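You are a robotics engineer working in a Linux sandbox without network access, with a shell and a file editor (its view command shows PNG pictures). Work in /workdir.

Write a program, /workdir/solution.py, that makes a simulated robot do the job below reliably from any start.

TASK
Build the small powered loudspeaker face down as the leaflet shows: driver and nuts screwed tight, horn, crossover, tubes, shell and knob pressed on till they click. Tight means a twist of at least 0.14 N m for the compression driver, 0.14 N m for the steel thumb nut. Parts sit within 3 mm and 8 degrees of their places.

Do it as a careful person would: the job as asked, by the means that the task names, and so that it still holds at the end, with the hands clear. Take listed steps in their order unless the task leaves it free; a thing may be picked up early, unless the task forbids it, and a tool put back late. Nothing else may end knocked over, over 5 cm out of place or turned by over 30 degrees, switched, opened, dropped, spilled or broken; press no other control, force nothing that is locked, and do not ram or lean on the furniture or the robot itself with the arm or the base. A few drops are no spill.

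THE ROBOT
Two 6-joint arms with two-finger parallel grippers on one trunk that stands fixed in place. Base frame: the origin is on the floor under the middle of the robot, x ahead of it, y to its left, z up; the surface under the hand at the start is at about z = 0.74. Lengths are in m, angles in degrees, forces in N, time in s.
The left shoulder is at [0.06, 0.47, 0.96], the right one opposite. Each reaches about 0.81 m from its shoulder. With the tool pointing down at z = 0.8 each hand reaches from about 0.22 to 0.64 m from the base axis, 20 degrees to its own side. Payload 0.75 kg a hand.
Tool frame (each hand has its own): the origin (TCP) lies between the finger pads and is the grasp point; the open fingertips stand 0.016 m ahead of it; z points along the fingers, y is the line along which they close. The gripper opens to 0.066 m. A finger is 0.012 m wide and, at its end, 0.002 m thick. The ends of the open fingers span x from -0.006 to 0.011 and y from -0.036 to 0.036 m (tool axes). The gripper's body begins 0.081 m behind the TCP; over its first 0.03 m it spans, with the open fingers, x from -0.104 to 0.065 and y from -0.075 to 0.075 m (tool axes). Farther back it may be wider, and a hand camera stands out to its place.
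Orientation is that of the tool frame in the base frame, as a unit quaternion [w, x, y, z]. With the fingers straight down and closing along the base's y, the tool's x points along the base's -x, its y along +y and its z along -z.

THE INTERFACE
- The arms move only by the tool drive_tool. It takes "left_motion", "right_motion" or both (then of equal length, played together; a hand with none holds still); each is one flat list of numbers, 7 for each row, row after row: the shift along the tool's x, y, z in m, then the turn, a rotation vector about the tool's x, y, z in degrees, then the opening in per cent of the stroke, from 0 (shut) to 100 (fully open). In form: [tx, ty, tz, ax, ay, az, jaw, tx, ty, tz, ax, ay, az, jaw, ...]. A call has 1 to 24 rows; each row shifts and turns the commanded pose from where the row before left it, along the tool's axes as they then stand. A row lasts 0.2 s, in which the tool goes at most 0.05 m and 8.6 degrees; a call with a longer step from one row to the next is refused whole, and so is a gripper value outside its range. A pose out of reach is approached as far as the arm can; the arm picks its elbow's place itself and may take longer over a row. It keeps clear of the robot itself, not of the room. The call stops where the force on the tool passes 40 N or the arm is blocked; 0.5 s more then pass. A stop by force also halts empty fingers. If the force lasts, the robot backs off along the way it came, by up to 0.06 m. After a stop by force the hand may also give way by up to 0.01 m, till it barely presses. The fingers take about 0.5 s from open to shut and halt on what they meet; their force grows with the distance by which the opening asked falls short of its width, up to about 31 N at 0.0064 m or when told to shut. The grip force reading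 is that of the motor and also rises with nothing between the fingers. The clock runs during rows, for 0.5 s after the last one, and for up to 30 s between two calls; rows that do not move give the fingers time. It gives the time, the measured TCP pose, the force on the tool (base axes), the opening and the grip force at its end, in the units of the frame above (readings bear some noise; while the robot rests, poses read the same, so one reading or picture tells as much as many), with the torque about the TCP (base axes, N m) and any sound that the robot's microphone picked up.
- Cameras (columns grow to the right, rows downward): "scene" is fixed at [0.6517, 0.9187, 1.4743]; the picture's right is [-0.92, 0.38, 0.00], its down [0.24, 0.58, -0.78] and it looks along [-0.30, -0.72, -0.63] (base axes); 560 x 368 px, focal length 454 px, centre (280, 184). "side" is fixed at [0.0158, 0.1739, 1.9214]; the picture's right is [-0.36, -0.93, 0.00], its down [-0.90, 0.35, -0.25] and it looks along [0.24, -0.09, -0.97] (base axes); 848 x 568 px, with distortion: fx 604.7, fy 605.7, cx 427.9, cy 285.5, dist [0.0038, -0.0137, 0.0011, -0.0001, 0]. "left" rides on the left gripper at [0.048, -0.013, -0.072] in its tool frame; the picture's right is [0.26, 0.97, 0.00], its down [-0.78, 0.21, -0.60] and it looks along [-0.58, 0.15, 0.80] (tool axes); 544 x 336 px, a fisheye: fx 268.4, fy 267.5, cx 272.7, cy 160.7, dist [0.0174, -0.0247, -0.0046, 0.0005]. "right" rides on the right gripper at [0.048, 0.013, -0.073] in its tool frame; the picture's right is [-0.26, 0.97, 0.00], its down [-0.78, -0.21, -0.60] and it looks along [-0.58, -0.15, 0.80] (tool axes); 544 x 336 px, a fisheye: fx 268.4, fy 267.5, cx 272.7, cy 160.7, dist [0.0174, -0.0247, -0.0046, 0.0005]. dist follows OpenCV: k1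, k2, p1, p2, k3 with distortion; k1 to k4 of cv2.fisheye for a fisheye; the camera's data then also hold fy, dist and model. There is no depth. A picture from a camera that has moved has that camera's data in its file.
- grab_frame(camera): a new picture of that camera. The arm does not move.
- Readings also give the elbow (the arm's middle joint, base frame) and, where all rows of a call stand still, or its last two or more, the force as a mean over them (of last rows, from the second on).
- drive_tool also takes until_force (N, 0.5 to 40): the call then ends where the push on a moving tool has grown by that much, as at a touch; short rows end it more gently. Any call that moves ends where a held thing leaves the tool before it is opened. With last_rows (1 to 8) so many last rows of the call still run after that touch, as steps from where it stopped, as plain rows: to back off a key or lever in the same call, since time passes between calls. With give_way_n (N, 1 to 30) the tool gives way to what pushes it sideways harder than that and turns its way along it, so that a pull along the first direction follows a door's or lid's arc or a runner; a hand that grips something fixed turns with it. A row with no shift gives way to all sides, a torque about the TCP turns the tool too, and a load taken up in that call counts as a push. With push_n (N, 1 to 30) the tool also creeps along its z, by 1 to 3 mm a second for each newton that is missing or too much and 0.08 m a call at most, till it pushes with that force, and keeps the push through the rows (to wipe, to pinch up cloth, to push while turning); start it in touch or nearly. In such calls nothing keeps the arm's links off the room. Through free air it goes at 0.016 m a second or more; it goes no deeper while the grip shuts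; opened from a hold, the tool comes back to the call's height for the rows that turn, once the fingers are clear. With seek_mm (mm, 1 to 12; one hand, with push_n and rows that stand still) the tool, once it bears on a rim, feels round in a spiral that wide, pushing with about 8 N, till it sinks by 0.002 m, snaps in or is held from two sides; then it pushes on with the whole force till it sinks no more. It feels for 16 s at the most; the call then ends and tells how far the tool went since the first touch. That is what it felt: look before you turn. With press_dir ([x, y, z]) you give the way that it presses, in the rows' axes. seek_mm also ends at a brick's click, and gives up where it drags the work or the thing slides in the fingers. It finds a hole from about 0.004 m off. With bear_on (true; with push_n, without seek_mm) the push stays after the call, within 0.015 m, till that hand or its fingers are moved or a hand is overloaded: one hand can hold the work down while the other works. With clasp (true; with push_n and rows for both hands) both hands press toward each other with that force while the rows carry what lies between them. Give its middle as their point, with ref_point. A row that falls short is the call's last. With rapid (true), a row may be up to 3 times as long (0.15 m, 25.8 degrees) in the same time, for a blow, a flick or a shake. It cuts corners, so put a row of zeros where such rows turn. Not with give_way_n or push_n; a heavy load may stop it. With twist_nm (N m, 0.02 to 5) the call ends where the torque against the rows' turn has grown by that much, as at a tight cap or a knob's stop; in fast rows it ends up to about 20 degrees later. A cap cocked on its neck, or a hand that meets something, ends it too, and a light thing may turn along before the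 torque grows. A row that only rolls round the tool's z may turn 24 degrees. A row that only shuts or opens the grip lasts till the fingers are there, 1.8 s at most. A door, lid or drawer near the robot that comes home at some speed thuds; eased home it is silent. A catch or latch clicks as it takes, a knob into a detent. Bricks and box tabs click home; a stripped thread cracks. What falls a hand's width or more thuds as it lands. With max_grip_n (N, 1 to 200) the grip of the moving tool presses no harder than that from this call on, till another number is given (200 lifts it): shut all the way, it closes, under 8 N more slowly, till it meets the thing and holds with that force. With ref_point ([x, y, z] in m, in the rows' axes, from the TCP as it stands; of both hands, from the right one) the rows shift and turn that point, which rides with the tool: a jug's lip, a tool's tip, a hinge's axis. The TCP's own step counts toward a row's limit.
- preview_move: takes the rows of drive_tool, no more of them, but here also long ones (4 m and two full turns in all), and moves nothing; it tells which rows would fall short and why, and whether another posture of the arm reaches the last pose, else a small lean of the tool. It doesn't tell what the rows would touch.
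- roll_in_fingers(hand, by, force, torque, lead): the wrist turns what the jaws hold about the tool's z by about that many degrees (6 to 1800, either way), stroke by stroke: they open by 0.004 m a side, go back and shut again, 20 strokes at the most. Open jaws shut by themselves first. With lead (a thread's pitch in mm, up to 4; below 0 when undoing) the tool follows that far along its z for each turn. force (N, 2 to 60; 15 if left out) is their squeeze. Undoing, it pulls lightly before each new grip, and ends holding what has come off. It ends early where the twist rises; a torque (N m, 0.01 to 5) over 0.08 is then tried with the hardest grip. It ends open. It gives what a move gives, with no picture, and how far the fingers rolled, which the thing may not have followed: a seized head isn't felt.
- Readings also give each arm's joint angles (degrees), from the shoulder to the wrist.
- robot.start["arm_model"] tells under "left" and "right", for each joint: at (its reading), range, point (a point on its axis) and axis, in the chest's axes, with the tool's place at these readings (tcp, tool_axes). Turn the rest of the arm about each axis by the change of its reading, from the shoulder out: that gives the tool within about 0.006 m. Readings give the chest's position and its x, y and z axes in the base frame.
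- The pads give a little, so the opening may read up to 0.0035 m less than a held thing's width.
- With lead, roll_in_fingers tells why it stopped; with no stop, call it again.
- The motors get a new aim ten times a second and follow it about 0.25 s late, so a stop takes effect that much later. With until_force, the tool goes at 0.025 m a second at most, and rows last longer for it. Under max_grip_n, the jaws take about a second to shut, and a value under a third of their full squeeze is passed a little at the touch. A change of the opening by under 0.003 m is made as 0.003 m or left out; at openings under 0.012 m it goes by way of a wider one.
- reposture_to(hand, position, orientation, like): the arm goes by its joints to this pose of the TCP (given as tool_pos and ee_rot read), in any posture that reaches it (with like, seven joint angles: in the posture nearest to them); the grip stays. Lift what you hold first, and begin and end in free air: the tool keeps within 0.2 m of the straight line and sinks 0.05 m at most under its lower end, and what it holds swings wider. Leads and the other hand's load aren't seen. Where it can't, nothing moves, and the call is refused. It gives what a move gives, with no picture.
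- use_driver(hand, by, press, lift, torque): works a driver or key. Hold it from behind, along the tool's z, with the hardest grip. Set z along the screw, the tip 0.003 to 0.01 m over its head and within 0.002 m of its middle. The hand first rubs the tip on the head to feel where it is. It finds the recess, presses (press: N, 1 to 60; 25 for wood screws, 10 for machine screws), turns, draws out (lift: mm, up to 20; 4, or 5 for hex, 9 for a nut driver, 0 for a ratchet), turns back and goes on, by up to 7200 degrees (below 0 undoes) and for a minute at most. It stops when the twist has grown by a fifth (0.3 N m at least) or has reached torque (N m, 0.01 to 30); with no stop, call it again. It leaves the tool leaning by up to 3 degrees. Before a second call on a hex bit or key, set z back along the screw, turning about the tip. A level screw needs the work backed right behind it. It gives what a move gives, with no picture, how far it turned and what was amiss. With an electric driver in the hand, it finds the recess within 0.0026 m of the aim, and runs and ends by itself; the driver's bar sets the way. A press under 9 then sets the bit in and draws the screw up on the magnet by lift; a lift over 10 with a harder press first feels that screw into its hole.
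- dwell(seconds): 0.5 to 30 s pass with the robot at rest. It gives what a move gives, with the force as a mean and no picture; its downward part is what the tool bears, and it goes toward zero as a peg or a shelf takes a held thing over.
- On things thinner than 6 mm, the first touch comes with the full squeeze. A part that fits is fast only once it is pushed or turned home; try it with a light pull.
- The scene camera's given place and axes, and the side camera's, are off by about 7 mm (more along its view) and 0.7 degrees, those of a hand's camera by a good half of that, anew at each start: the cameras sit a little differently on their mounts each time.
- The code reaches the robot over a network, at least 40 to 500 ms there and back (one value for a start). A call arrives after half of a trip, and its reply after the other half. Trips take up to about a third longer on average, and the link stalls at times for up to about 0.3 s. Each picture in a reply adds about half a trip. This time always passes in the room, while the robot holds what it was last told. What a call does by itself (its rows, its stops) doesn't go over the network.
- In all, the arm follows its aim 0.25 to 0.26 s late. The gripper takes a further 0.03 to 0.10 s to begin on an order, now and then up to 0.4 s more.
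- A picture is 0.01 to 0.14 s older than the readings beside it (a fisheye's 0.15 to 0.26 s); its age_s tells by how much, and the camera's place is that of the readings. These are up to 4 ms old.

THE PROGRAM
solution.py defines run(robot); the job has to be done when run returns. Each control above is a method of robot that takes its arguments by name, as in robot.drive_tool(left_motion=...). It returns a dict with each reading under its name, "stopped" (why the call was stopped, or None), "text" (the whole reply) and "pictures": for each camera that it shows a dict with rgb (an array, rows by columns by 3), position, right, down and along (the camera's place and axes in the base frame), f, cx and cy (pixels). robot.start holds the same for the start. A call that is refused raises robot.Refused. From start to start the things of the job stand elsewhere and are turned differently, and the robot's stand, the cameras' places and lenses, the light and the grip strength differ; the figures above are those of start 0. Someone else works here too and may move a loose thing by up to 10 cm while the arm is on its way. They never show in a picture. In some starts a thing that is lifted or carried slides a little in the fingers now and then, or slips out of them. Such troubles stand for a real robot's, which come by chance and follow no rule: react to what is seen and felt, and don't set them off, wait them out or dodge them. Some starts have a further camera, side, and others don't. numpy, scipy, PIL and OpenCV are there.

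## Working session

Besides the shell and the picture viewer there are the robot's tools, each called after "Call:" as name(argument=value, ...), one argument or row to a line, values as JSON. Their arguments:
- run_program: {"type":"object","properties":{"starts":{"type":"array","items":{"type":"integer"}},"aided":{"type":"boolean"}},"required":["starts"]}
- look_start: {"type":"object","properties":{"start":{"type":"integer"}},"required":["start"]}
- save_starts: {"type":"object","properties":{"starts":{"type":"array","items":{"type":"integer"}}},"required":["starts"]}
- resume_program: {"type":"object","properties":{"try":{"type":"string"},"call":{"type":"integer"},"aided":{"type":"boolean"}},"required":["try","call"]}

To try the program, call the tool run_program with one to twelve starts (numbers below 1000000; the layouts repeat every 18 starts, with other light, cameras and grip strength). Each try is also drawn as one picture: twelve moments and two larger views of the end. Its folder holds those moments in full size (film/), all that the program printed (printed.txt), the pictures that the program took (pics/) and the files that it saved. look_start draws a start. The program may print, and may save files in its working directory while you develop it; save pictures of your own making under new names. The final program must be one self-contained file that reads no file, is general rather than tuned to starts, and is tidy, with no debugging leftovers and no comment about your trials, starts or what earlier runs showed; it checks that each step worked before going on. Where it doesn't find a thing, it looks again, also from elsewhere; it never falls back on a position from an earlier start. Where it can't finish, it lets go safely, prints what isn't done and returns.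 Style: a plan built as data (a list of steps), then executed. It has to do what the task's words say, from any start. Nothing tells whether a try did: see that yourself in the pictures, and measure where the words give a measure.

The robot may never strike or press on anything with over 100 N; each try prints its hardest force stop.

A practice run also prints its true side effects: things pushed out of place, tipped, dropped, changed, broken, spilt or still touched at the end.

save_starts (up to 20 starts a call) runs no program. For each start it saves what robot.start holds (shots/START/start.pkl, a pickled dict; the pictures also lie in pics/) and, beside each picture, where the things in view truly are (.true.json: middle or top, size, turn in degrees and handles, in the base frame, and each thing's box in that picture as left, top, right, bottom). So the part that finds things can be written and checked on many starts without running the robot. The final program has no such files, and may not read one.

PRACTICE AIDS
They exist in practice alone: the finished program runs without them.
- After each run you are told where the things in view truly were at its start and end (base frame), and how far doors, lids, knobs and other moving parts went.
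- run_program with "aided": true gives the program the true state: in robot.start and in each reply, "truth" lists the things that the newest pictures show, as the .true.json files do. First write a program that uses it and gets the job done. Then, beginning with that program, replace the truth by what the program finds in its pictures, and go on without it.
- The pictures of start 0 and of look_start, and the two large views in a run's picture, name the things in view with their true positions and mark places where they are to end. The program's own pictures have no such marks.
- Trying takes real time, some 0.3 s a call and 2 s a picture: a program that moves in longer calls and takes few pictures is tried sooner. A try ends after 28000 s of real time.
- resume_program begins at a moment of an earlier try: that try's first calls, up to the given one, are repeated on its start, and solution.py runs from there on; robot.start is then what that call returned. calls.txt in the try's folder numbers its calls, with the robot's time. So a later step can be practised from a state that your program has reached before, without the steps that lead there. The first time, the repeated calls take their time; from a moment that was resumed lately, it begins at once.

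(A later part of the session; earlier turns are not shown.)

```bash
        self.go(leg.arm, leg.goal @ leg.grip, stride=0.008)
        self.let_go(leg.arm, None, leg.goal, spread_of((6, 6, 0.2), (0.1, 0.1, 4)))
        self.focus = leg.goal[:3, 3]
        if self.withdraw(leg.arm).shows(leg.thing) < GOOD_MATCH:
            self.take_stock(self.focus)

    def put_aside(self, thing, step, baffle, ghosts):
        leg = self.planner.route(thing, baffle @ step.nominal(), step.rise * MM, ghosts)
        if leg:
            self.carry(leg)
        return bool(leg)

    def restation(self, steps):
        """Slides the baffle to where the arms can do all that is left, after clearing its way."""
        baffle, stuck = self.part("baffle"), []
        while True:
            goal, in_way = self.planner.station(baffle, steps, stuck)
            shift = np.r_[(goal - baffle.pose())[:2, 3], wrap(yaw_of(goal) - yaw_of(baffle.pose()))]
            swept = [(SWEPT, place) for place in slid(baffle.pose(), np.outer(np.linspace(0, 1, 5), shift))]
            uses = {thing: step for step, (thing, _) in self.planner.share_out(steps, goal).items()}
            for thing in sorted(in_way, key=lambda t: -t.shape.size):
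                step = uses.get(thing)
                if not step or not self.put_aside(thing, step, goal, swept + ghosts_of(steps[:steps.index(step)], goal)):
                    stuck.append(thing)
                    break
            else:
                break
        if norm(shift[:2]) > 0.005 or abs(shift[2]) > 5:
            relief = self.room.relief(baffle)
            takes = self.planner.takes(baffle, baffle.handling, relief)
            leg = self.planner.slide_to(baffle, baffle.handling, takes, goal, relief)
            if not leg:
                raise Trouble("the baffle is out of reach")
            self.drag(leg)

    def make_ready(self, steps):
        """Moves those later parts that could not be brought any more once this step is done."""
        baffle = self.baffle.pose()
        ghosts, later = ghosts_of(steps[:1], baffle), [step for step in steps[1:] if HANDLING[step.kind].mass < 0.1]
        for step, (thing, cost) in self.planner.share_out(later, baffle, ghosts).items():
            if cost > 10:
                self.put_aside(thing, step, baffle, ghosts)

    def unblock(self, thing, steps):
        """Makes a way for a part that cannot be brought as things stand."""
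        step, baffle = steps[0], self.baffle.pose()
        site = (baffle @ step.nominal())[None]
        if all(np.isinf(self.planner.holds(arm, thing.handling, site, step.rise * MM)).all() for arm in self.arms):
            return self.restation(steps)
        leg = self.planner.slide(thing)
        if leg:
            return self.drag(leg)
        others = [(norm((other.pose() - thing.pose())[:2, 3]) - other.shape.size / 2, later, other)
                  for later, (other, _) in self.planner.share_out(steps, baffle).items() if other is not thing]
        for distance, later, other in sorted(others, key=lambda entry: entry[0]):
            if distance < 0.08 and self.put_aside(other, later, baffle, [(SWEPT, flat_pose(*thing.pose()[:2, 3], TABLE))]):
                return None
        raise Trouble(f"there is no way to bring the {thing.kind}")


# ---------------------------------------------------------------- joining parts

SEATED = spread_of(0.4, 0.4)
PUSHES = (8, 5, 4, 4, 4, 3, 3)
TRIES = 8


def misfit(thing, goal):
    """How far the underside of a part is from a goal, sideways and upward."""
    points = np.zeros((1, 3)) if thing.handling.turns == ROUND else outline_of(thing) * 0.7
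    away = apply(thing.pose(), points) - apply(goal, points)
    return np.linalg.norm(away[:, :2], axis=1).max(), away[:, 2].mean()


class Fitter(Porter):
    """Carries out the steps of the plan."""

    def __init__(self, robot):
        super().__init__(robot)
        self.placed, self.sites, self.done = {}, {}, []

    def clicks(self):
        return sum(arm.clicks for arm in self.arms)

    def align(self, arm, base, site, rise):
        """Brings the held part just over its site."""
        if norm((arm.held.pose() - base.pose() @ site)[:2, 3]) > 0.015:
            self.travel(arm, self.hover(arm, base.pose() @ site, rise + 0.03))
            self.check(arm, base)
        for attempt in range(4):
            self.go(arm, self.hover(arm, base.pose() @ site, rise + 0.012), stride=0.012)
            self.check(arm, arm.held)
            self.go(arm, self.hover(arm, base.pose() @ site, rise + 0.002), stride=0.005)
            self.eyes.look(arm)
            log('  aligned?', rel(base.pose() @ site, arm.held.pose()))
            if misfit(arm.held, base.pose() @ site)[0] < (1.1 + 0.3 * attempt) * MM:
                break

    def push(self, arm):
        """Bears down harder and harder till there is a click or the fingers slide."""
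        clicks, height = self.clicks(), None
        for force in PUSHES:
            reply = arm.bear_down(force)
            height = height or arm.pose()[2, 3]
            log('  pushed', arm.pushing, round(1e3 * (arm.pose()[2, 3] - height), 1))
            if self.clicks() > clicks or reply["stopped"] or arm.pose()[2, 3] < height - 4.5 * MM:
                break
        arm.ease()

    def seat(self, arm, step, site):
        """Lowers the held part on to its site and lets go of it there."""
        base, thing, stays = self.part(step.base), arm.held, step.thread.length * MM if step.thread else 0
        for _ in range(6):
            self.align(arm, base, site, step.rise * MM)
            self.go(arm, self.hover(arm, base.pose() @ site, max((step.rise - 8) * MM, stays)), stride=0.003)
            arm.bear_down(2)
            self.baffle.may_slide(1.5, 0.7)
            thing.loosen(0.7, 3)
            self.eyes.look(arm)
            arm.ease()
            log('  entered?', rel(base.pose() @ site, thing.pose()))
            sideways, height = misfit(thing, base.pose() @ site)
            if height < (step.rise - 3) * MM and sideways < 4.5 * MM:
                break
            self.rise(arm, 0.012, 0.004)
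            self.baffle.may_slide(1.5, 0.7)
            self.eyes.look(arm)
        else:
            raise Trouble(f"the {step.kind} does not go in")
        self.go(arm, self.hover(arm, base.pose() @ site, stays), stride=0.003)
        if step.click and step.click.in_grip:
            self.push(arm)
        else:
            arm.bear_down(3)
            arm.ease()
        self.baffle.may_slide(1.5, 0.7)
        self.placed[step], self.sites[step] = thing, site
        self.let_go(arm, base, lifted(site, stays), spread_of((1, 1, 2), (1.5, 1.5, 1)))
        self.withdraw(arm)

    def bring(self, steps):
        step = steps[0]
        if step.kind == "shell":
            self.make_ready(steps)
        share = self.planner.share_out([later for later in steps if later.kind == step.kind], self.part("baffle").pose())
        if step not in share:
            raise Trouble(f"a {step.kind} is missing")
        thing = share[step][0]
        for _ in range(6):
            base = self.part(step.base).pose()
            if thing not in self.things:
                raise Trouble(f"the {step.kind} is not to be seen")
            leg = self.planner.route(thing, base @ step.local(), step.rise * MM)
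            if not leg:
                self.unblock(thing, steps)
                continue
            self.carry(leg)
            if leg.last:
                self.focus = leg.goal[:3, 3]
                return self.seat(leg.arm, step, inverse(base) @ leg.goal)
        raise Trouble(f"the {step.kind} does not get to its site")

    def inspect(self, step, lowest, highest):
        """Makes sure that a part is on its site, within these heights; if it is not, it counts as loose again."""
        thing = self.placed[step]
        self.focus = thing.pose()[:3, 3]
        pictures = [arm.picture for arm in self.arms if arm.picture.fresh]
        for _ in range(3):
            shown = max((picture.shows(thing, alone=True) for picture in pictures), default=-1)
            sideways, height = misfit(thing, thing.parent.pose() @ self.sites[step])
            log('  inspect', round(shown, 2), rel(thing.parent.pose() @ self.sites[step], thing.pose()))
            if shown > 0.4 and sideways < 3 * MM and lowest * MM < height < highest * MM:
                return
            thing.loosen(2, 2)
            pictures += self.view(self.focus, 0.18, unlike=pictures)
        self.take_back(step)
        raise Trouble(f"the {step.kind} is not on its site")

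    def take_back(self, step):
        thing = self.placed.pop(step)
        thing.put(None, thing.pose(), spread_of(2, 3))

    def press_on(self, step):
        """Presses a part that stands on its site with the fingertips till it clicks."""
        thing, clicks = self.placed[step], self.clicks()
        for point in step.click.points:
            point = apply(thing.pose(), np.array(point) * MM)
            tool, cost, arm = min(((*self.planner.poke(arm, point, step.click.rim * MM), arm) for arm in self.arms),
                                  key=lambda option: option[1])
            if np.isfinite(cost) and self.clicks() == clicks:
                tool = inverse(thing.pose()) @ tool
                arm.aim_jaws(0)
                self.travel(arm, lifted(thing.pose() @ tool, 0.03))
                self.eyes.look(arm)
                self.go(arm, lifted(thing.pose() @ tool, 8 * MM), stride=0.01)
                self.go(arm, thing.pose() @ tool, stride=0.004)
                self.push(arm)
                self.baffle.may_slide(1.5, 0.7)
                self.rise(arm, 0.04)
                arm.grip(STROKE)
                self.eyes.look(arm)

    def screw(self, step):
        """Turns a part down in quick strokes with a light grip, then tight in slow ones with the full grip."""
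        thing, thread = self.placed[step], step.thread
        arm, yaw, span = self.planner.stroke(thing)
        if span < 50:
            self.restation(PLAN[PLAN.index(step):])
            raise Trouble(f"the hand has no room to turn the {thing.kind}")
        opening, total, stops, slow = thing.handling.opening(TURNING_SPARE), 0.0, 0, 0
        self.reach_for(arm, thing, lambda: upright_grip(thing, yaw), opening)
        while stops < 3:
            if total > 360 * thread.turns + 900:
                raise Trouble(f"the {thing.kind} does not get tight")
            slow = max(slow, total > 360 * thread.turns + 200)
            arm.grip(0, 200 if slow else 17)
            if abs(arm.opening - thing.handling.width * MM) > 5 * MM:
                raise Trouble(f"the fingers did not close on the {thing.kind}")
            reply, rolled = arm.roll(48, 2, twist_nm=1.7 * thread.twist) if slow else arm.roll(span, 16, twist_nm=0.1)
            tight = "torque" in (reply["stopped"] or "")
            total, stops, slow = total + rolled, (stops + 1) * tight, 3 if tight else max(slow - 1, 0)
            sunk = min(rolled / 360 / thread.turns * thread.length * MM, thing.local()[2, 3] - step.site[2] * MM)
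            thing.anchor = lifted(thing.anchor, -sunk)
            log('  rolled', round(rolled), round(total), stops, rel(self.sites[step], thing.local()))
            arm.grip(opening)
            self.baffle.may_slide(0.7, 0.3)
            thing.loosen((0, 0, 0.5), 0)
            if stops < 3:
                arm.roll(-rolled, 23, rest=2)
                self.eyes.look(arm)
                arm.settle(upright_grip(thing, yaw), MM, 3)
        self.withdraw(arm)

    def fit(self, steps):
        """Does the first of the steps, or what is left of it."""
        step = steps[0]
        if step not in self.placed:
            self.clicks_before = self.clicks()
            self.bring(steps)
        thing = self.placed[step]
        if step.thread:
            self.inspect(step, -2, step.thread.length + 3)
            self.screw(step)
        if step.click and self.clicks() == self.clicks_before:
            self.inspect(step, -2, 4)
            self.press_on(step)
            if self.clicks() == self.clicks_before:
                self.take_back(step)
                if thing.handling.length:
                    thing.anchor = thing.anchor @ thing.handling.ends[1]
                    thing.handling = replace(thing.handling, keyed=True)
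                raise Trouble(f"the {step.kind} does not click")
        if not step.click:
            self.inspect(step, -2, 2)
        thing.put(thing.parent, self.sites[step], SEATED)
        self.done.append(step)

    def release(self):
        """Gets both hands empty and up in the air."""
        for arm in self.arms:
            arm.ease()
            if arm.has_lost():
                thing = arm.held
                self.focus = np.r_[thing.pose()[:2, 3], TABLE]
                thing.put(None, thing.pose(), ON_TABLE)
                arm.hold(None)
                self.strike_off(thing)
            elif arm.held and not arm.load:
                self.let_go(arm, None, arm.held.pose(), spread_of((6, 6, 0.2), (0.1, 0.1, 4)))
            elif arm.held:
                self.rise(arm, 0.03)
                self.eyes.look(arm)
                self.lay(arm, self.planner.set_down(arm))
                self.focus = np.r_[arm.pose()[:2, 3], TABLE]
            if arm.pose()[2, 3] < 0.92:
                if arm.jaw == 0:
                    arm.grip(arm.opening + 13 * MM)
                self.go(arm, arm.kinematics.within(backed(arm.pose(), 0.03)), stride=0.015)
                self.rise(arm, max(0.92 - arm.pose()[2, 3], 0.01), 0.03)

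    def persist(self, action, steps):
        """Tries an action till it works, taking stock after each failure."""
        for attempt in range(TRIES):
            try:
                if attempt:
                    self.release()
                    self.take_stock(self.focus)
                return action(steps)
            except Trouble as trouble:
                print(f"{steps[0].name}: {trouble}")
                log('TROUBLE', steps[0].name, trouble)
        raise Trouble(f"the {steps[0].name} could not be fitted")


def run(robot):
    fitter = Fitter(robot)
    try:
        fitter.take_over()
        fitter.persist(fitter.restation, PLAN)
        for index in range(len(PLAN)):
            fitter.persist(fitter.fit, PLAN[index:])
    except (Trouble, robot.Refused) as trouble:
        print(f"Giving up: {trouble}")
    try:
        fitter.release()
        for arm in fitter.arms:
            fitter.park(arm)
    except (Trouble, robot.Refused) as trouble:
        print(f"The hands could not be cleared: {trouble}")
    left = [step.name for step in PLAN if step not in fitter.done]
    print("Not done: " + ", ".join(left) if left else "The loudspeaker is built.")
EOF
rm src/l_worker.py; python3 - <<'EOF'
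def sub(p,*pairs):
    s=open(p).read()
    for a,b in pairs:
        assert a in s,(p,a); s=s.replace(a,b)
    open(p,'w').write(s)
sub('src/a_geometry.py',('import dataclass','import dataclass, replace'),('from scipy.spatial import KDTree\n',''))
sub('src/b_shapes.py',('    def skin(self','''    @cached_property
    def size(self):
        return norm(np.ptp(self.corners, axis=0))

    def skin(self'''))
sub('src/f_belief.py',('''        self.mean, self.cov = np.zeros(0), np.zeros((0, 0))
''','''        self.mean, self.cov, self.prior = np.zeros(0), np.zeros((0, 0)), np.zeros(0)

    def state(self):
        return self.mean.copy(), self.cov.copy()

    def restore(self, state):
        self.mean, self.cov = (array.copy() for array in state)

    def relax(self):
        """Takes back some of the doubt that there was at first."""
        self.cov = 0.95 * self.cov + 0.05 * np.diag(self.prior ** 2)
'''),('        self.loosen(slot, spread)\n        return slot','        self.prior = np.r_[self.prior, spread]\n        self.loosen(slot, spread)\n        return slot'),
('''    def __init__(self, belief, kind, place, spread):
        self.belief, self.kind = belief, kind
        self.slot = belief.add(spread)
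        self.put(None, place, spread)
''','''    def __init__(self, belief, kind, handling):
        self.belief, self.kind, self.handling = belief, kind, handling
        self.slot = belief.add(spread_of((10, 10, 0), (0, 0, 4)))
        self.put(None, np.eye(4), np.zeros(6))
'''))
sub('src/g_arm.py',('''        self.held, self.load, self.jaw, self.pushing = None, 0.0, 100.0, 0.0
''','''        self.side = np.sign(self.kinematics.shoulder[1])
        self.held, self.load, self.width, self.jaw, self.pushing = None, 0.0, 0.0, 100.0, 0.0
        self.picture, self.clicks = None, 0
'''),('''        self.note(reply)
        return reply

    def drive''','''        self.note(reply)
        self.clicks += any("heard" in line and "snap" in line for line in reply["text"].splitlines())
        return reply

    def hold(self, thing, load=0.0):
        self.held, self.load, self.width = thing, load, self.opening

    def has_lost(self):
        return self.held is not None and self.opening < 0.4 * self.width

    def drive'''))
sub('src/h_eyes.py',('''class Eyes:''','''class HandPicture(Picture):
    """A picture of a hand camera, with the arm's reading and the edges that things should show in it."""

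    def __init__(self, arm, reply):
        super().__init__(reply["pictures"][arm.hand])
        self.arm, self.reading, self.fingers, self.seen = arm, arm.reply, [], {}

    @property
    def fresh(self):
        return self.reading is self.arm.reply

    def shows(self, thing, alone=False):
        """Share of the edges of a thing and of the parts on it that are there; -1 if too few are in view."""
        edges = [e for t, e in self.seen.items() if thing is (t if alone else t.root())]
        weight = sum(e.weight.sum() for e in edges)
        return sum(e.support() * e.weight.sum() for e in edges) / weight if weight > 8 else -1.0


class Eyes:'''),('''        """The hand camera's picture in a reply, or a new one, with what is known of how it was taken."""
        picture = Picture((reply or self.robot.grab_frame(camera=arm.hand))["pictures"][arm.hand])
        picture.arm, picture.reading = arm, arm.reply
        return picture
''','''        """The hand camera's picture in a reply, or a new one."""
        arm.picture = HandPicture(arm, reply or self.robot.grab_frame(camera=arm.hand))
        return arm.picture
'''),('''        """Fits the belief to a picture; gives the edges of each thing that it should show."""''','''        """Fits the belief to a picture."""'''),
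('''norm(np.ptp(root.shape.corners, axis=0))''','root.shape.size'),
('''                root.may_slide(0.1, 0.05)
''','''                root.loosen(*(CREEP_IN_HAND if root is arm.held else CREEP_ON_TABLE))
'''),('POOR_MATCH, GOOD_MATCH = 0.33, 0.5\n','POOR_MATCH, GOOD_MATCH = 0.33, 0.5\nCREEP_IN_HAND, CREEP_ON_TABLE = ((0.5, 0.1, 0.5), (0.2, 0.8, 0.2)), ((0.1, 0.1, 0), (0, 0, 0.05))\n'),
('''        picture.pose, picture.fingers = arm.camera(), self.fingers(arm)
        return seen
''','''        picture.pose, picture.fingers, picture.seen = arm.camera(), self.fingers(arm), seen
        return picture
'''))
sub('src/ia_survey.py',('def confirm(self, bodies, place, but=()):','def confirm(self, bodies, place):'),
('            others = [body for body, thing in zip(self.known(picture), (None, None, *self.things)) if thing not in but]\n','            others = self.known(picture)\n'),('return np.nan, place','return 0.0, place'))
sub('dev/harness.py',("draw(picture,r.values())","draw(picture,r.seen.values())"),("for t,e in r.items()))","for t,e in r.seen.items()))"),
("trace(Worker,'carry','lay','drag','seat','screw','fit','restation')","Worker=Fitter; trace(Porter,'carry','lay','drag','restation','unblock'); trace(Scout,'take_stock'); trace(Fitter,'seat','screw','fit','press_on','release')"),
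("def let_go(self,arm,parent,anchor,spread):","def let_go(arm,parent,anchor,spread):"),("return _let(self,arm,parent,anchor,spread)\nWorker.let_go=let_go","return _let(arm,parent,anchor,spread)\nPorter.let_go=staticmethod(let_go)"),
("(v.thing.pose()@v.grip)","(v.thing.pose()@v.twin@v.grip)"),("    if isinstance(v,Step): return v.name\n","    if isinstance(v,Step): return v.name\n    if isinstance(v,list) and v and isinstance(v[0],Step): return v[0].name\n"))
EOF
cd dev; cat > d3.py <<'EOF'
"""replay of the recorded surveys through take_over"""
from harness import *
import harness,lib
Eyes.absorb=harness._absorb
class Fake: pass
class Enough(Exception): pass
def replay(s,verbose=False):
    harness.log=print if verbose else lambda *a:None
    start,scene,rec=pickle.load(open(glob.glob(f'/workdir/runs/01[78]_start{s}/survey.pkl')[0],'rb')); r=Fake(); r.start=start; w=Fitter(r); A={a.hand:a for a in w.arms}; n=[0]
    def scan(*a):
        n[0]+=1
        if n[0]>1: raise Enough
        out=[]
        for h,rep,data in rec: A[h].note(rep); out.append(w.eyes.absorb(A[h],w.eyes.snap(A[h],{'pictures':{h:data}})))
        return out
    w.scan=scan; w.view_round=lambda *a:[]
    try: w.take_over()
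    except Enough: pass
    del w.scan,w.view_round
    return w
def one(s):
    t0=time.time(); w=replay(s,len(sys.argv)==2); tr=start_truth(s); E=[]
    for t in w.things:
        c=t.shape.corners.mean(0); d,T=min(((norm(apply(t.pose(),c)-apply(T,c)),T) for k,T in tr if k==t.kind),key=lambda x:x[0])
        E.append(f"{t.kind[:3]}{d*1e3:.0f}"+(f"/{wrap(yaw_of(t.pose())-yaw_of(T),360/t.handling.turns):.0f}" if t.handling.turns<ROUND else ''))
    print(s,'%.0fs'%(time.time()-t0),' '.join(E),'MISSING' if w.missing else '',[t.kind for t in w.missing] or '',flush=True)
    for a in w.arms: a.picture=None; a.robot=None
    w.eyes.robot=w.start=None; pickle.dump(w,open(f'/tmp/found{s}.pkl','wb'))
    return show_room(w.room)
if __name__=='__main__':
    from multiprocessing import Pool
    ims=Pool(2).map(one,list(map(int,sys.argv[1:])) or [*range(18),23,27,35,41,45,53],1); mont(ims,'/workdir/view/a.png',4,.6)
EOF
OMP_NUM_THREADS=1 python3 d3.py 9
```

```text
found baffle (500.0,132.0,740.0) yaw -90.0 tilt 0.0
  candidates shell [(0.45, 0.27), (0.44, 0.09), (0.44, 0.04), (0.44, 0.09), (0.41, 0.05)]
  candidates amplifier [(0.77, 0.78)]
found amplifier (648.5,-294.4,740.0) yaw -142.5 tilt 0.0
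  candidates woofer [(0.78, 0.82)]
found woofer (601.5,-109.7,740.0) yaw 2.9 tilt 0.0
  candidates crossover [(0.71, 0.76)]
found crossover (455.2,-347.5,740.0) yaw 112.1 tilt 0.0
  candidates horn [(0.59, 0.78), (0.48, 0.54)]
found horn (409.5,-87.1,740.0) yaw 81.5 tilt 0.0
  candidates driver [(0.79, 0.71), (0.72, 0.41), (0.68, 0.44), (0.68, 0.27), (0.65, 0.18)]
found driver (344.1,83.1,740.0) yaw 0.0 tilt 0.0
  candidates tube [(0.64, 0.63), (0.63, 0.74), (0.6, 0.29), (0.56, 0.09), (0.56, 0.08), (0.55, 0.03), (0.5, 0.11), (0.49, 0.07)]
found tube (469.7,-263.6,753.3) yaw 127.8 tilt 90.0
  candidates tube [(0.64, 0.63), (0.63, 0.65), (0.6, 0.31), (0.56, 0.09), (0.56, 0.08), (0.55, 0.03), (0.5, 0.11), (0.49, 0.07)]
found tube (469.7,-262.1,753.3) yaw 129.3 tilt 90.0
  candidates nut [(0.8, 0.28), (0.8, 0.71), (0.79, 0.13), (0.78, 0.43), (0.77, 0.44)]
found nut (355.0,160.9,740.0) yaw -0.0 tilt 0.0
  candidates nut [(0.8, 0.28), (0.8, 0.69), (0.79, 0.13), (0.78, 0.43), (0.77, 0.44)]
found nut (352.9,160.4,740.0) yaw -0.0 tilt 0.0
  candidates nut [(0.8, 0.28), (0.8, 0.69), (0.79, 0.13), (0.78, 0.43), (0.77, 0.44)]
found nut (353.0,160.4,740.0) yaw -0.0 tilt 0.0
  candidates nut [(0.8, 0.28), (0.8, 0.69), (0.79, 0.13), (0.78, 0.43), (0.77, 0.44)]
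found nut (353.0,160.4,740.0) yaw -0.0 tilt 0.0
  candidates knob [(0.71, 0.8)]
found knob (356.1,217.7,740.0) yaw -0.0 tilt 0.0
  candidates shell [(0.46, 0.32), (0.45, 0.03), (0.44, 0.04), (0.44, 0.12), (0.44, 0.11)]
9 20s baf4/0 amp3/-0 woo3/-0 cro4/0 hor3/-0 dri3 tub3 tub4 nut2 nut2 nut2 nut2 kno3 MISSING ['shell']
```

```bash
cd /workdir; wc -l src/*.py dev/*.py; ls runs | tail -30
```

```text
    88 src/a_geometry.py
   151 src/b_shapes.py
    82 src/c_parts.py
   245 src/d_vision.py
    93 src/e_kinematics.py
    83 src/f_belief.py
   192 src/g_arm.py
   114 src/h_eyes.py
    76 src/i_room.py
   140 src/ia_survey.py
   372 src/j_planner.py
    55 src/k_plan.py
   189 src/l_mover.py
   390 src/m_worker.py
    20 dev/d0.py
    23 dev/d1.py
    26 dev/d2.py
    32 dev/d3.py
    13 dev/e1.py
    29 dev/e2.py
    12 dev/e3.py
    12 dev/e4.py
    20 dev/e5.py
    10 dev/e6.py
    17 dev/e7.py
   132 dev/harness.py
    18 dev/k1.py
    13 dev/lay.py
    13 dev/lg.py
    92 dev/lib.py
    15 dev/m1.py
    10 dev/m2.py
    35 dev/m3.py
    34 dev/m4.py
    34 dev/m5.py
    35 dev/m6.py
    11 dev/m7.py
    62 dev/models.py
    14 dev/mont.py
    13 dev/p1.py
     8 dev/p2.py
    16 dev/p3.py
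    29 dev/p4.py
     8 dev/p5.py
     8 dev/p6.py
    16 dev/plot.py
    24 dev/r1.py
    34 dev/r2.py
    19 dev/refit.py
     7 dev/s1.py
    13 dev/t1.py
    70 dev/x1.py
    64 dev/xlib.py
    12 dev/zoom.py
  3343 total
014_start4
015_start0
015_start10
015_start4
015_start8
016_start4
017_start0
017_start1
017_start10
017_start11
017_start2
017_start3
017_start4
017_start5
017_start6
017_start7
017_start8
017_start9
018_start12
018_start13
018_start14
018_start15
018_start16
018_start17
018_start23
018_start27
018_start35
018_start41
018_start45
018_start53
```

```bash
cd /workdir/src; cat a_geometry.py b_shapes.py c_parts.py
```

```text
import itertools
from dataclasses import dataclass, replace
from functools import cached_property

import cv2
import numpy as np
from scipy.optimize import linear_sum_assignment
from scipy.spatial.transform import Rotation

MM = 0.001
UP = np.array([0.0, 0.0, 1.0])


# ---------------------------------------------------------------- geometry

def turn(vector):
    """Rotation matrix of a rotation vector in radians."""
    return cv2.Rodrigues(np.asarray(vector, float))[0]


def rotvec(matrix):
    return Rotation.from_matrix(matrix).as_rotvec()


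def about(axis, degrees):
    return turn(np.eye(3)["xyz".index(axis)] * np.radians(degrees))


def pose(position=(0, 0, 0), rotation=np.eye(3)):
    result = np.eye(4)
    result[:3, :3], result[:3, 3] = rotation, position
    return result


def flat_pose(x, y, z, yaw=0.0):
    return pose((x, y, z), about("z", yaw))


def inverse(a):
    return pose(-a[:3, :3].T @ a[:3, 3], a[:3, :3].T)


def apply(a, points):
    return np.asarray(points) @ a[:3, :3].T + a[:3, 3]


def apply_all(places, points):
    return points @ places[:, :3, :3].transpose(0, 2, 1) + places[:, None, :3, 3]


def lifted(a, height):
    return pose((0, 0, height)) @ a


def backed(tool, distance):
    return tool @ pose((0, 0, -distance))


def nudge(step):
    """Pose of a shift and a rotation vector."""
    return pose(step[:3], turn(step[3:6]))


def step_of(a):
    return np.r_[a[:3, 3], rotvec(a[:3, :3])]


def yaw_of(a):
    return np.degrees(np.arctan2(a[1, 0] - a[0, 1], a[0, 0] + a[1, 1]))


def wrap(degrees, period=360.0):
    return (degrees + period / 2) % period - period / 2


def unit(v):
    v = np.asarray(v, float)
    return v / np.maximum(np.linalg.norm(v, axis=-1, keepdims=True), 1e-12)


def norm(v):
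    return float(np.linalg.norm(v))


def angle_between(a, b):
    return float(np.degrees(np.arccos(np.clip(unit(a) @ unit(b), -1, 1))))


# ---------------------------------------------------------------- shapes

# Rough colours. None stands for bare metal, which may look like anything.
COLOURS = {
    "table": (150, 195, 155), "wood": (185, 145, 85), "black": (38, 38, 38), "white": (205, 205, 200),
    "grey": (85, 85, 90), "green": (45, 130, 70), "yellow": (215, 175, 45), "red": (185, 45, 40),
    "blue": (45, 85, 165), "orange": (215, 115, 45), "copper": (110, 70, 30), "finger": (28, 30, 26),
    "shell": (58, 58, 62), "bore": (40, 45, 42), "brass": None, "steel": None, "plate": None, "unknown": None,
}
MATERIALS = list(COLOURS)
PALETTE = np.array([COLOURS[m] or (np.nan,) * 3 for m in MATERIALS], float)
BOX_FACES = ((0, 1, 2, 3), (4, 5, 6, 7), (0, 1, 5, 4), (1, 2, 6, 5), (2, 3, 7, 6), (3, 0, 4, 7))
BOX_EDGES = [(i, (i + 1) % 4) for i in range(4)] + [(4 + i, 4 + (i + 1) % 4) for i in range(4)] + [
    (i, i + 4) for i in range(4)]


class Shape:
    """A rigid thing made of six-sided blocks and upright cones, given in mm and kept in m."""

    def __init__(self):
        self.blocks, self.faces, self.cones, self.lines, self.rings = [], [], [], [], []
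        self.corners = np.zeros((0, 3))
        self.sampled, self.skins = {}, {}

    def hull(self, material, corners, edges=BOX_EDGES):
        corners = np.array(corners, float) * MM
        planes = []
        for face in BOX_FACES:
            a, b, c, d = corners[list(face)]
            self.faces.append((a, b, c, d))
            normal = unit(np.cross(c - a, d - b))
            normal *= np.sign(normal @ (a - corners.mean(0)))
            planes.append(np.r_[normal, (corners @ normal).max()])
        self.blocks.append((np.array(planes), MATERIALS.index(material)))
        self.lines += [(corners[i], corners[j]) for i, j in edges]
        self.corners = np.vstack([self.corners, corners])
        return self

    def box(self, material, x, y, length, width, bottom, top, taper=None, edges=BOX_EDGES):
        levels = ((length, width, bottom), (*(taper or (length, width)), top))
        return self.hull(material, [(x + i * a / 2, y + j * b / 2, z) for a, b, z in levels
                                    for i, j in ((-1, -1), (1, -1), (1, 1), (-1, 1))], edges)

    def cone(self, material, x, y, radius, bottom, top, top_radius=None):
        top_radius = radius if top_radius is None else top_radius
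        self.cones.append(np.r_[np.array([x, y, radius, top_radius, bottom, top]) * MM, MATERIALS.index(material)])
        for r, z in ((radius, bottom), (top_radius, top)):
            self.rings.append(np.array([x, y, z, r]) * MM)
            rim = [(x + r * np.cos(a), y + r * np.sin(a), z) for a in np.arange(8) * np.pi / 4]
            self.corners = np.vstack([self.corners, np.array(rim) * MM])
        return self

    def spot(self, material, x, y, radius, z):
        """A round mark or hole in a level face."""
        self.cone(material, x, y, radius, z - 0.05, z + 0.05)
        del self.rings[-2]
        return self

    @cached_property
    def size(self):
        return norm(np.ptp(self.corners, axis=0))

    def skin(self, spacing):
        """Points all over the surface."""
        def shares(length):
            return np.linspace(0, 1, int(length / spacing) + 2)[:, None]

        if spacing not in self.skins:
            parts = []
            for a, b, c, d in self.faces:
                u, v = shares(max(norm(b - a), norm(c - d))), shares(max(norm(d - a), norm(c - b)))[:, None]
                parts.append(((1 - v) * (a + u * (b - a)) + v * (d + u * (c - d))).reshape(-1, 3))
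            for x, y, r0, r1, z0, z1, _ in self.cones:
                profile = np.array([(0, z0), (r0, z0), (r1, z1), (0, z1)])
                for r, z in np.vstack([a + shares(norm(b - a)) * (b - a) for a, b in zip(profile, profile[1:])]):
                    angles = 2 * np.pi * shares(2 * np.pi * r)
                    parts.append(np.c_[x + r * np.cos(angles), y + r * np.sin(angles), z + 0 * angles])
            self.skins[spacing] = np.vstack(parts)
        return self.skins[spacing]

    def outline(self, eye, spacing):
        """Points on all edges and on the cones' contours as seen from eye, with the edges' directions."""
        key = round(np.log(spacing) * 4)
        spacing = np.exp(key / 4)
        if key not in self.sampled:
            parts = [along_line(a, b, spacing) for a, b in self.lines]
            for x, y, z, r in self.rings:
                count = max(8, int(2 * np.pi * r / spacing))
                a = np.arange(count) * 2 * np.pi / count
                parts.append(np.c_[x + r * np.cos(a), y + r * np.sin(a), z + 0 * a, -np.sin(a), np.cos(a), 0 * a])
            self.sampled[key] = np.vstack(parts)
        parts = [self.sampled[key]]
        for x, y, r0, r1, z0, z1, _ in self.cones:
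            away = np.hypot(eye[0] - x, eye[1] - y)
            at_eye = r0 + (r1 - r0) * (eye[2] - z0) / (z1 - z0)
            if z1 - z0 > 1.5 * MM and abs(at_eye) < away:
                for side in (-1, 1):
                    a = np.arctan2(eye[1] - y, eye[0] - x) + side * np.arccos(at_eye / away)
                    ends = [np.array([x + r * np.cos(a), y + r * np.sin(a), z]) for r, z in ((r0, z0), (r1, z1))]
                    parts.append(along_line(*ends, spacing))
        both = np.vstack(parts)
        return both[:, :3], both[:, 3:]

    def cast(self, eye, rays):
        """Distance, material and face number of the first hit of each unit ray from eye."""
        count = len(rays)
        depth, material, face = np.full(count, np.inf), np.zeros(count, int), np.zeros(count, int)
        low, high = self.corners.min(0) - 5 * MM, self.corners.max(0) + 5 * MM
        rays = np.where(np.abs(rays) < 1e-9, 1e-9, rays)
        t0, t1 = (low - eye) / rays, (high - eye) / rays
        chosen = np.flatnonzero(np.maximum(np.minimum(t0, t1).max(1), 0) < np.maximum(t0, t1).min(1))
        if not len(chosen):
            return depth, material, face
        d = rays[chosen]
        hits, kinds, faces = [], [], []
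        for planes, kind in self.blocks:
            slope = planes[:, :3] @ d.T
            with np.errstate(divide="ignore", invalid="ignore"):
                t = (planes[:, 3] - planes[:, :3] @ eye)[:, None] / slope
            entering = np.where(slope < 0, t, -np.inf)
            enter, leave = entering.max(0), np.where(slope >= 0, t, np.inf).min(0)
            hits.append(np.where((enter < leave) & (enter > 0), enter, np.inf))
            kinds.append(kind)
            faces.append(np.rint(planes[:, :3] @ (7, 31, 101)).astype(int)[entering.argmax(0)])
        for x, y, r0, r1, z0, z1, kind in self.cones:
            flare = (r1 - r0) / (z1 - z0)
            ox, oy, at_eye = eye[0] - x, eye[1] - y, r0 + flare * (eye[2] - z0)
            a = d[:, 0] ** 2 + d[:, 1] ** 2 - (flare * d[:, 2]) ** 2
            b = ox * d[:, 0] + oy * d[:, 1] - at_eye * flare * d[:, 2]
            with np.errstate(divide="ignore", invalid="ignore"):
                wall = (-b - np.sqrt(b * b - a * (ox * ox + oy * oy - at_eye ** 2))) / a
            height = eye[2] + wall * d[:, 2]
            wall = np.where((height >= z0) & (height <= z1) & (wall > 0), wall, np.inf)
            z, r = (z1, r1) if eye[2] > z1 else (z0, r0)
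            cap = (z - eye[2]) / d[:, 2]
            cap = np.where((cap > 0) & (np.hypot(ox + cap * d[:, 0], oy + cap * d[:, 1]) <= r), cap, np.inf)
            hits.append(np.minimum(wall, cap))
            kinds.append(int(kind))
            faces.append(np.where(cap < wall, 101, 500))
        first, columns = np.argmin(hits, 0), np.arange(len(d))
        depth[chosen] = np.array(hits)[first, columns]
        material[chosen], face[chosen] = np.array(kinds)[first], np.array(faces)[first, columns]
        return depth, material, face


def along_line(a, b, spacing):
    count = max(1, int(round(norm(b - a) / spacing)))
    share = (np.arange(count)[:, None] + 0.5) / count
    return np.c_[a + share * (b - a), np.tile(unit(b - a), (count, 1))]


# ---------------------------------------------------------------- parts

SIDES = (-1, 1)


def rail(back, foot, crest, length, top):
    """A ridge on the baffle along y; its upright face is at x = back."""
    return np.array([(back + i * width, j * length / 2, z) for width, z in ((foot, 20), (crest, top))
                     for i, j in ((0, -1), (1, -1), (1, 1), (0, 1))])


def baffle_shape():
    shape = Shape().box("black", 0, 0, 290, 190, 0, 6.5).box("wood", 0, 0, 290, 190, 6.5, 20)
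    shape.spot("black", -68, 0, 52, 20).box("black", 88, 0, 45.8, 65.8, 20, 20.1, edges=BOX_EDGES[4:8])
    for quarter in range(4):
        rim, seat = ((rail(134.6, 4.7, 0.8, 140, 27.9), rail(34.4, -3.6, -2, 60, 26.8)),
                     (rail(84.6, 4.7, 0.8, 240, 27.9), rail(44.4, -3.6, -2, 44, 26.8)))[quarter % 2]
        spin = about("z", 90 * quarter).T
        shape.hull("wood", rim @ spin).hull("black", seat @ spin + (88, 0, 0))
    for k in SIDES:
        shape.cone("steel", -68 + k * 50, k * 50, 1.9, 20, 38).cone("white", -68 + k * 50, -k * 50, 1.9, 20, 32)
        shape.cone("white", 24, k * 47, 5, 20, 25.2).cone("white", 24, k * 47, 1.7, 25.2, 33.5)
        shape.cone("black", 100, k * 64, 10.2, 20, 26.6)
    return shape


def woofer_shape():
    shape = Shape().box("plate", 0, 0, 120, 120, 0, 4.2).cone("black", 0, 0, 50.9, 4.2, 32, 20)
    shape.cone("brass", 0, 0, 25, 32, 35.8).cone("black", 0, 0, 27, 35.8, 51.8).cone("brass", 0, 0, 25, 51.8, 55.8)
    strut = np.array([(r + d, y, z) for r, z in ((55.2, 4.2), (24.2, 35.6)) for d, y in ((-3, -6), (0, -6), (0, 6), (-3, 6))])
    for quarter in range(4):
        shape.hull("plate", strut @ about("z", 90 * quarter).T, [(1, 5), (2, 6), (1, 2)])
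        shape.spot("steel", *(about("z", 90 * quarter) @ (50, 50, 0))[:2], 3.2, 4.2)
    return shape


def amplifier_shape():
    shape = Shape().box("plate", 0, 0, 176, 120, 11, 15).box("blue", -18, 0, 44, 80, 15, 33)
    shape.box("black", 0, 0, 110, 80, 0, 11, edges=())
    shape.cone("steel", 36.3, 26.3, 3, 15, 25.7).spot("steel", 36.3, 26.3, 5.9, 15).spot("black", 36.5, -28, 12.4, 15)
    for k in SIDES:
        shape.spot("steel", k * 77, 0, 3.2, 15)
    return shape


def horn_shape():
    shape = Shape().box("grey", 0, 0, 60, 80, 0, 3).box("grey", 0, 0, 52, 72, 3, 21.8, (22, 22))
    shape.cone("black", 0, 0, 15, 21.8, 36).cone("brass", 0, 0, 12.4, 36, 43.3)
    return shape.cone("brass", 0, 0, 12.4, 43.3, 44.9, 8.9).spot("black", 0, 0, 8.8, 45)


def crossover_shape():
    shape = Shape().box("green", 0, 0, 30, 110, 0, 1.7).cone("copper", 0, 0, 11.6, 1.7, 19)
    shape.cone("green", 0, 0, 13.1, 19, 20)
    for k in SIDES:
        shape.box("yellow", 0, k * 27.2, 21.6, 10.8, 1.7, 13.4).spot("steel", 0, k * 47, 2.3, 1.7)
    return shape


def shell_shape():
    shape = Shape().box("orange", 171.5, 0, 9, 104, 51, 68)
    for k in SIDES:
        shape.box("shell", k * 105, 0, 80, 190, 88.5, 93).box("shell", 0, k * 72.5, 130, 45, 88.5, 93)
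        shape.box("shell", 0, k * 92.5, 290, 5, 0, 88.5).box("shell", k * 142.5, 0, 5, 180, 0, 88.5)
        shape.cone("steel", k * 77, 0, 1.7, 93, 110).box("orange", 156, k * 46.5, 22, 11, 51, 68)
    return shape


SHAPES = {
    "baffle": baffle_shape(), "woofer": woofer_shape(), "amplifier": amplifier_shape(), "horn": horn_shape(),
    "crossover": crossover_shape(), "shell": shell_shape(),
    "driver": Shape().cone("steel", 0, 0, 24.4, 0, 11.6).cone("grey", 0, 0, 26, 11.6, 22.8).cone(
        "steel", 0, 0, 24.7, 22.8, 28),
    "nut": Shape().cone("steel", 0, 0, 7.5, 0, 12).cone("steel", 0, 0, 10.5, 12, 22).spot("bore", 0, 0, 2.6, 22),
    "knob": Shape().cone("yellow", 0, 0, 11, 0, 17),
    "tube": Shape().cone("red", 0, 0, 13.3, 0, 55).spot("black", 0, 0, 10.9, 0).spot("black", 0, 0, 10.7, 55),
}
FINGER_TIP = [(-19.6, 5, -35), (18.5, 5, -35), (18.5, 24.1, -35), (-19.6, 24.1, -35),
              (-1.6, 0.1, 16), (8.5, 0.1, 16), (8.5, 1.7, 16), (-1.6, 1.7, 16)]
FINGER_ROOT = [(-32, 8, -66), (30, 8, -66), (30, 40, -66), (-32, 40, -66), *FINGER_TIP[:4]]
FINGER = Shape().hull("finger", FINGER_TIP, BOX_EDGES[4:]).hull("finger", FINGER_ROOT, [])
MIRROR = np.diag([1.0, -1.0, 1.0, 1.0])
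```

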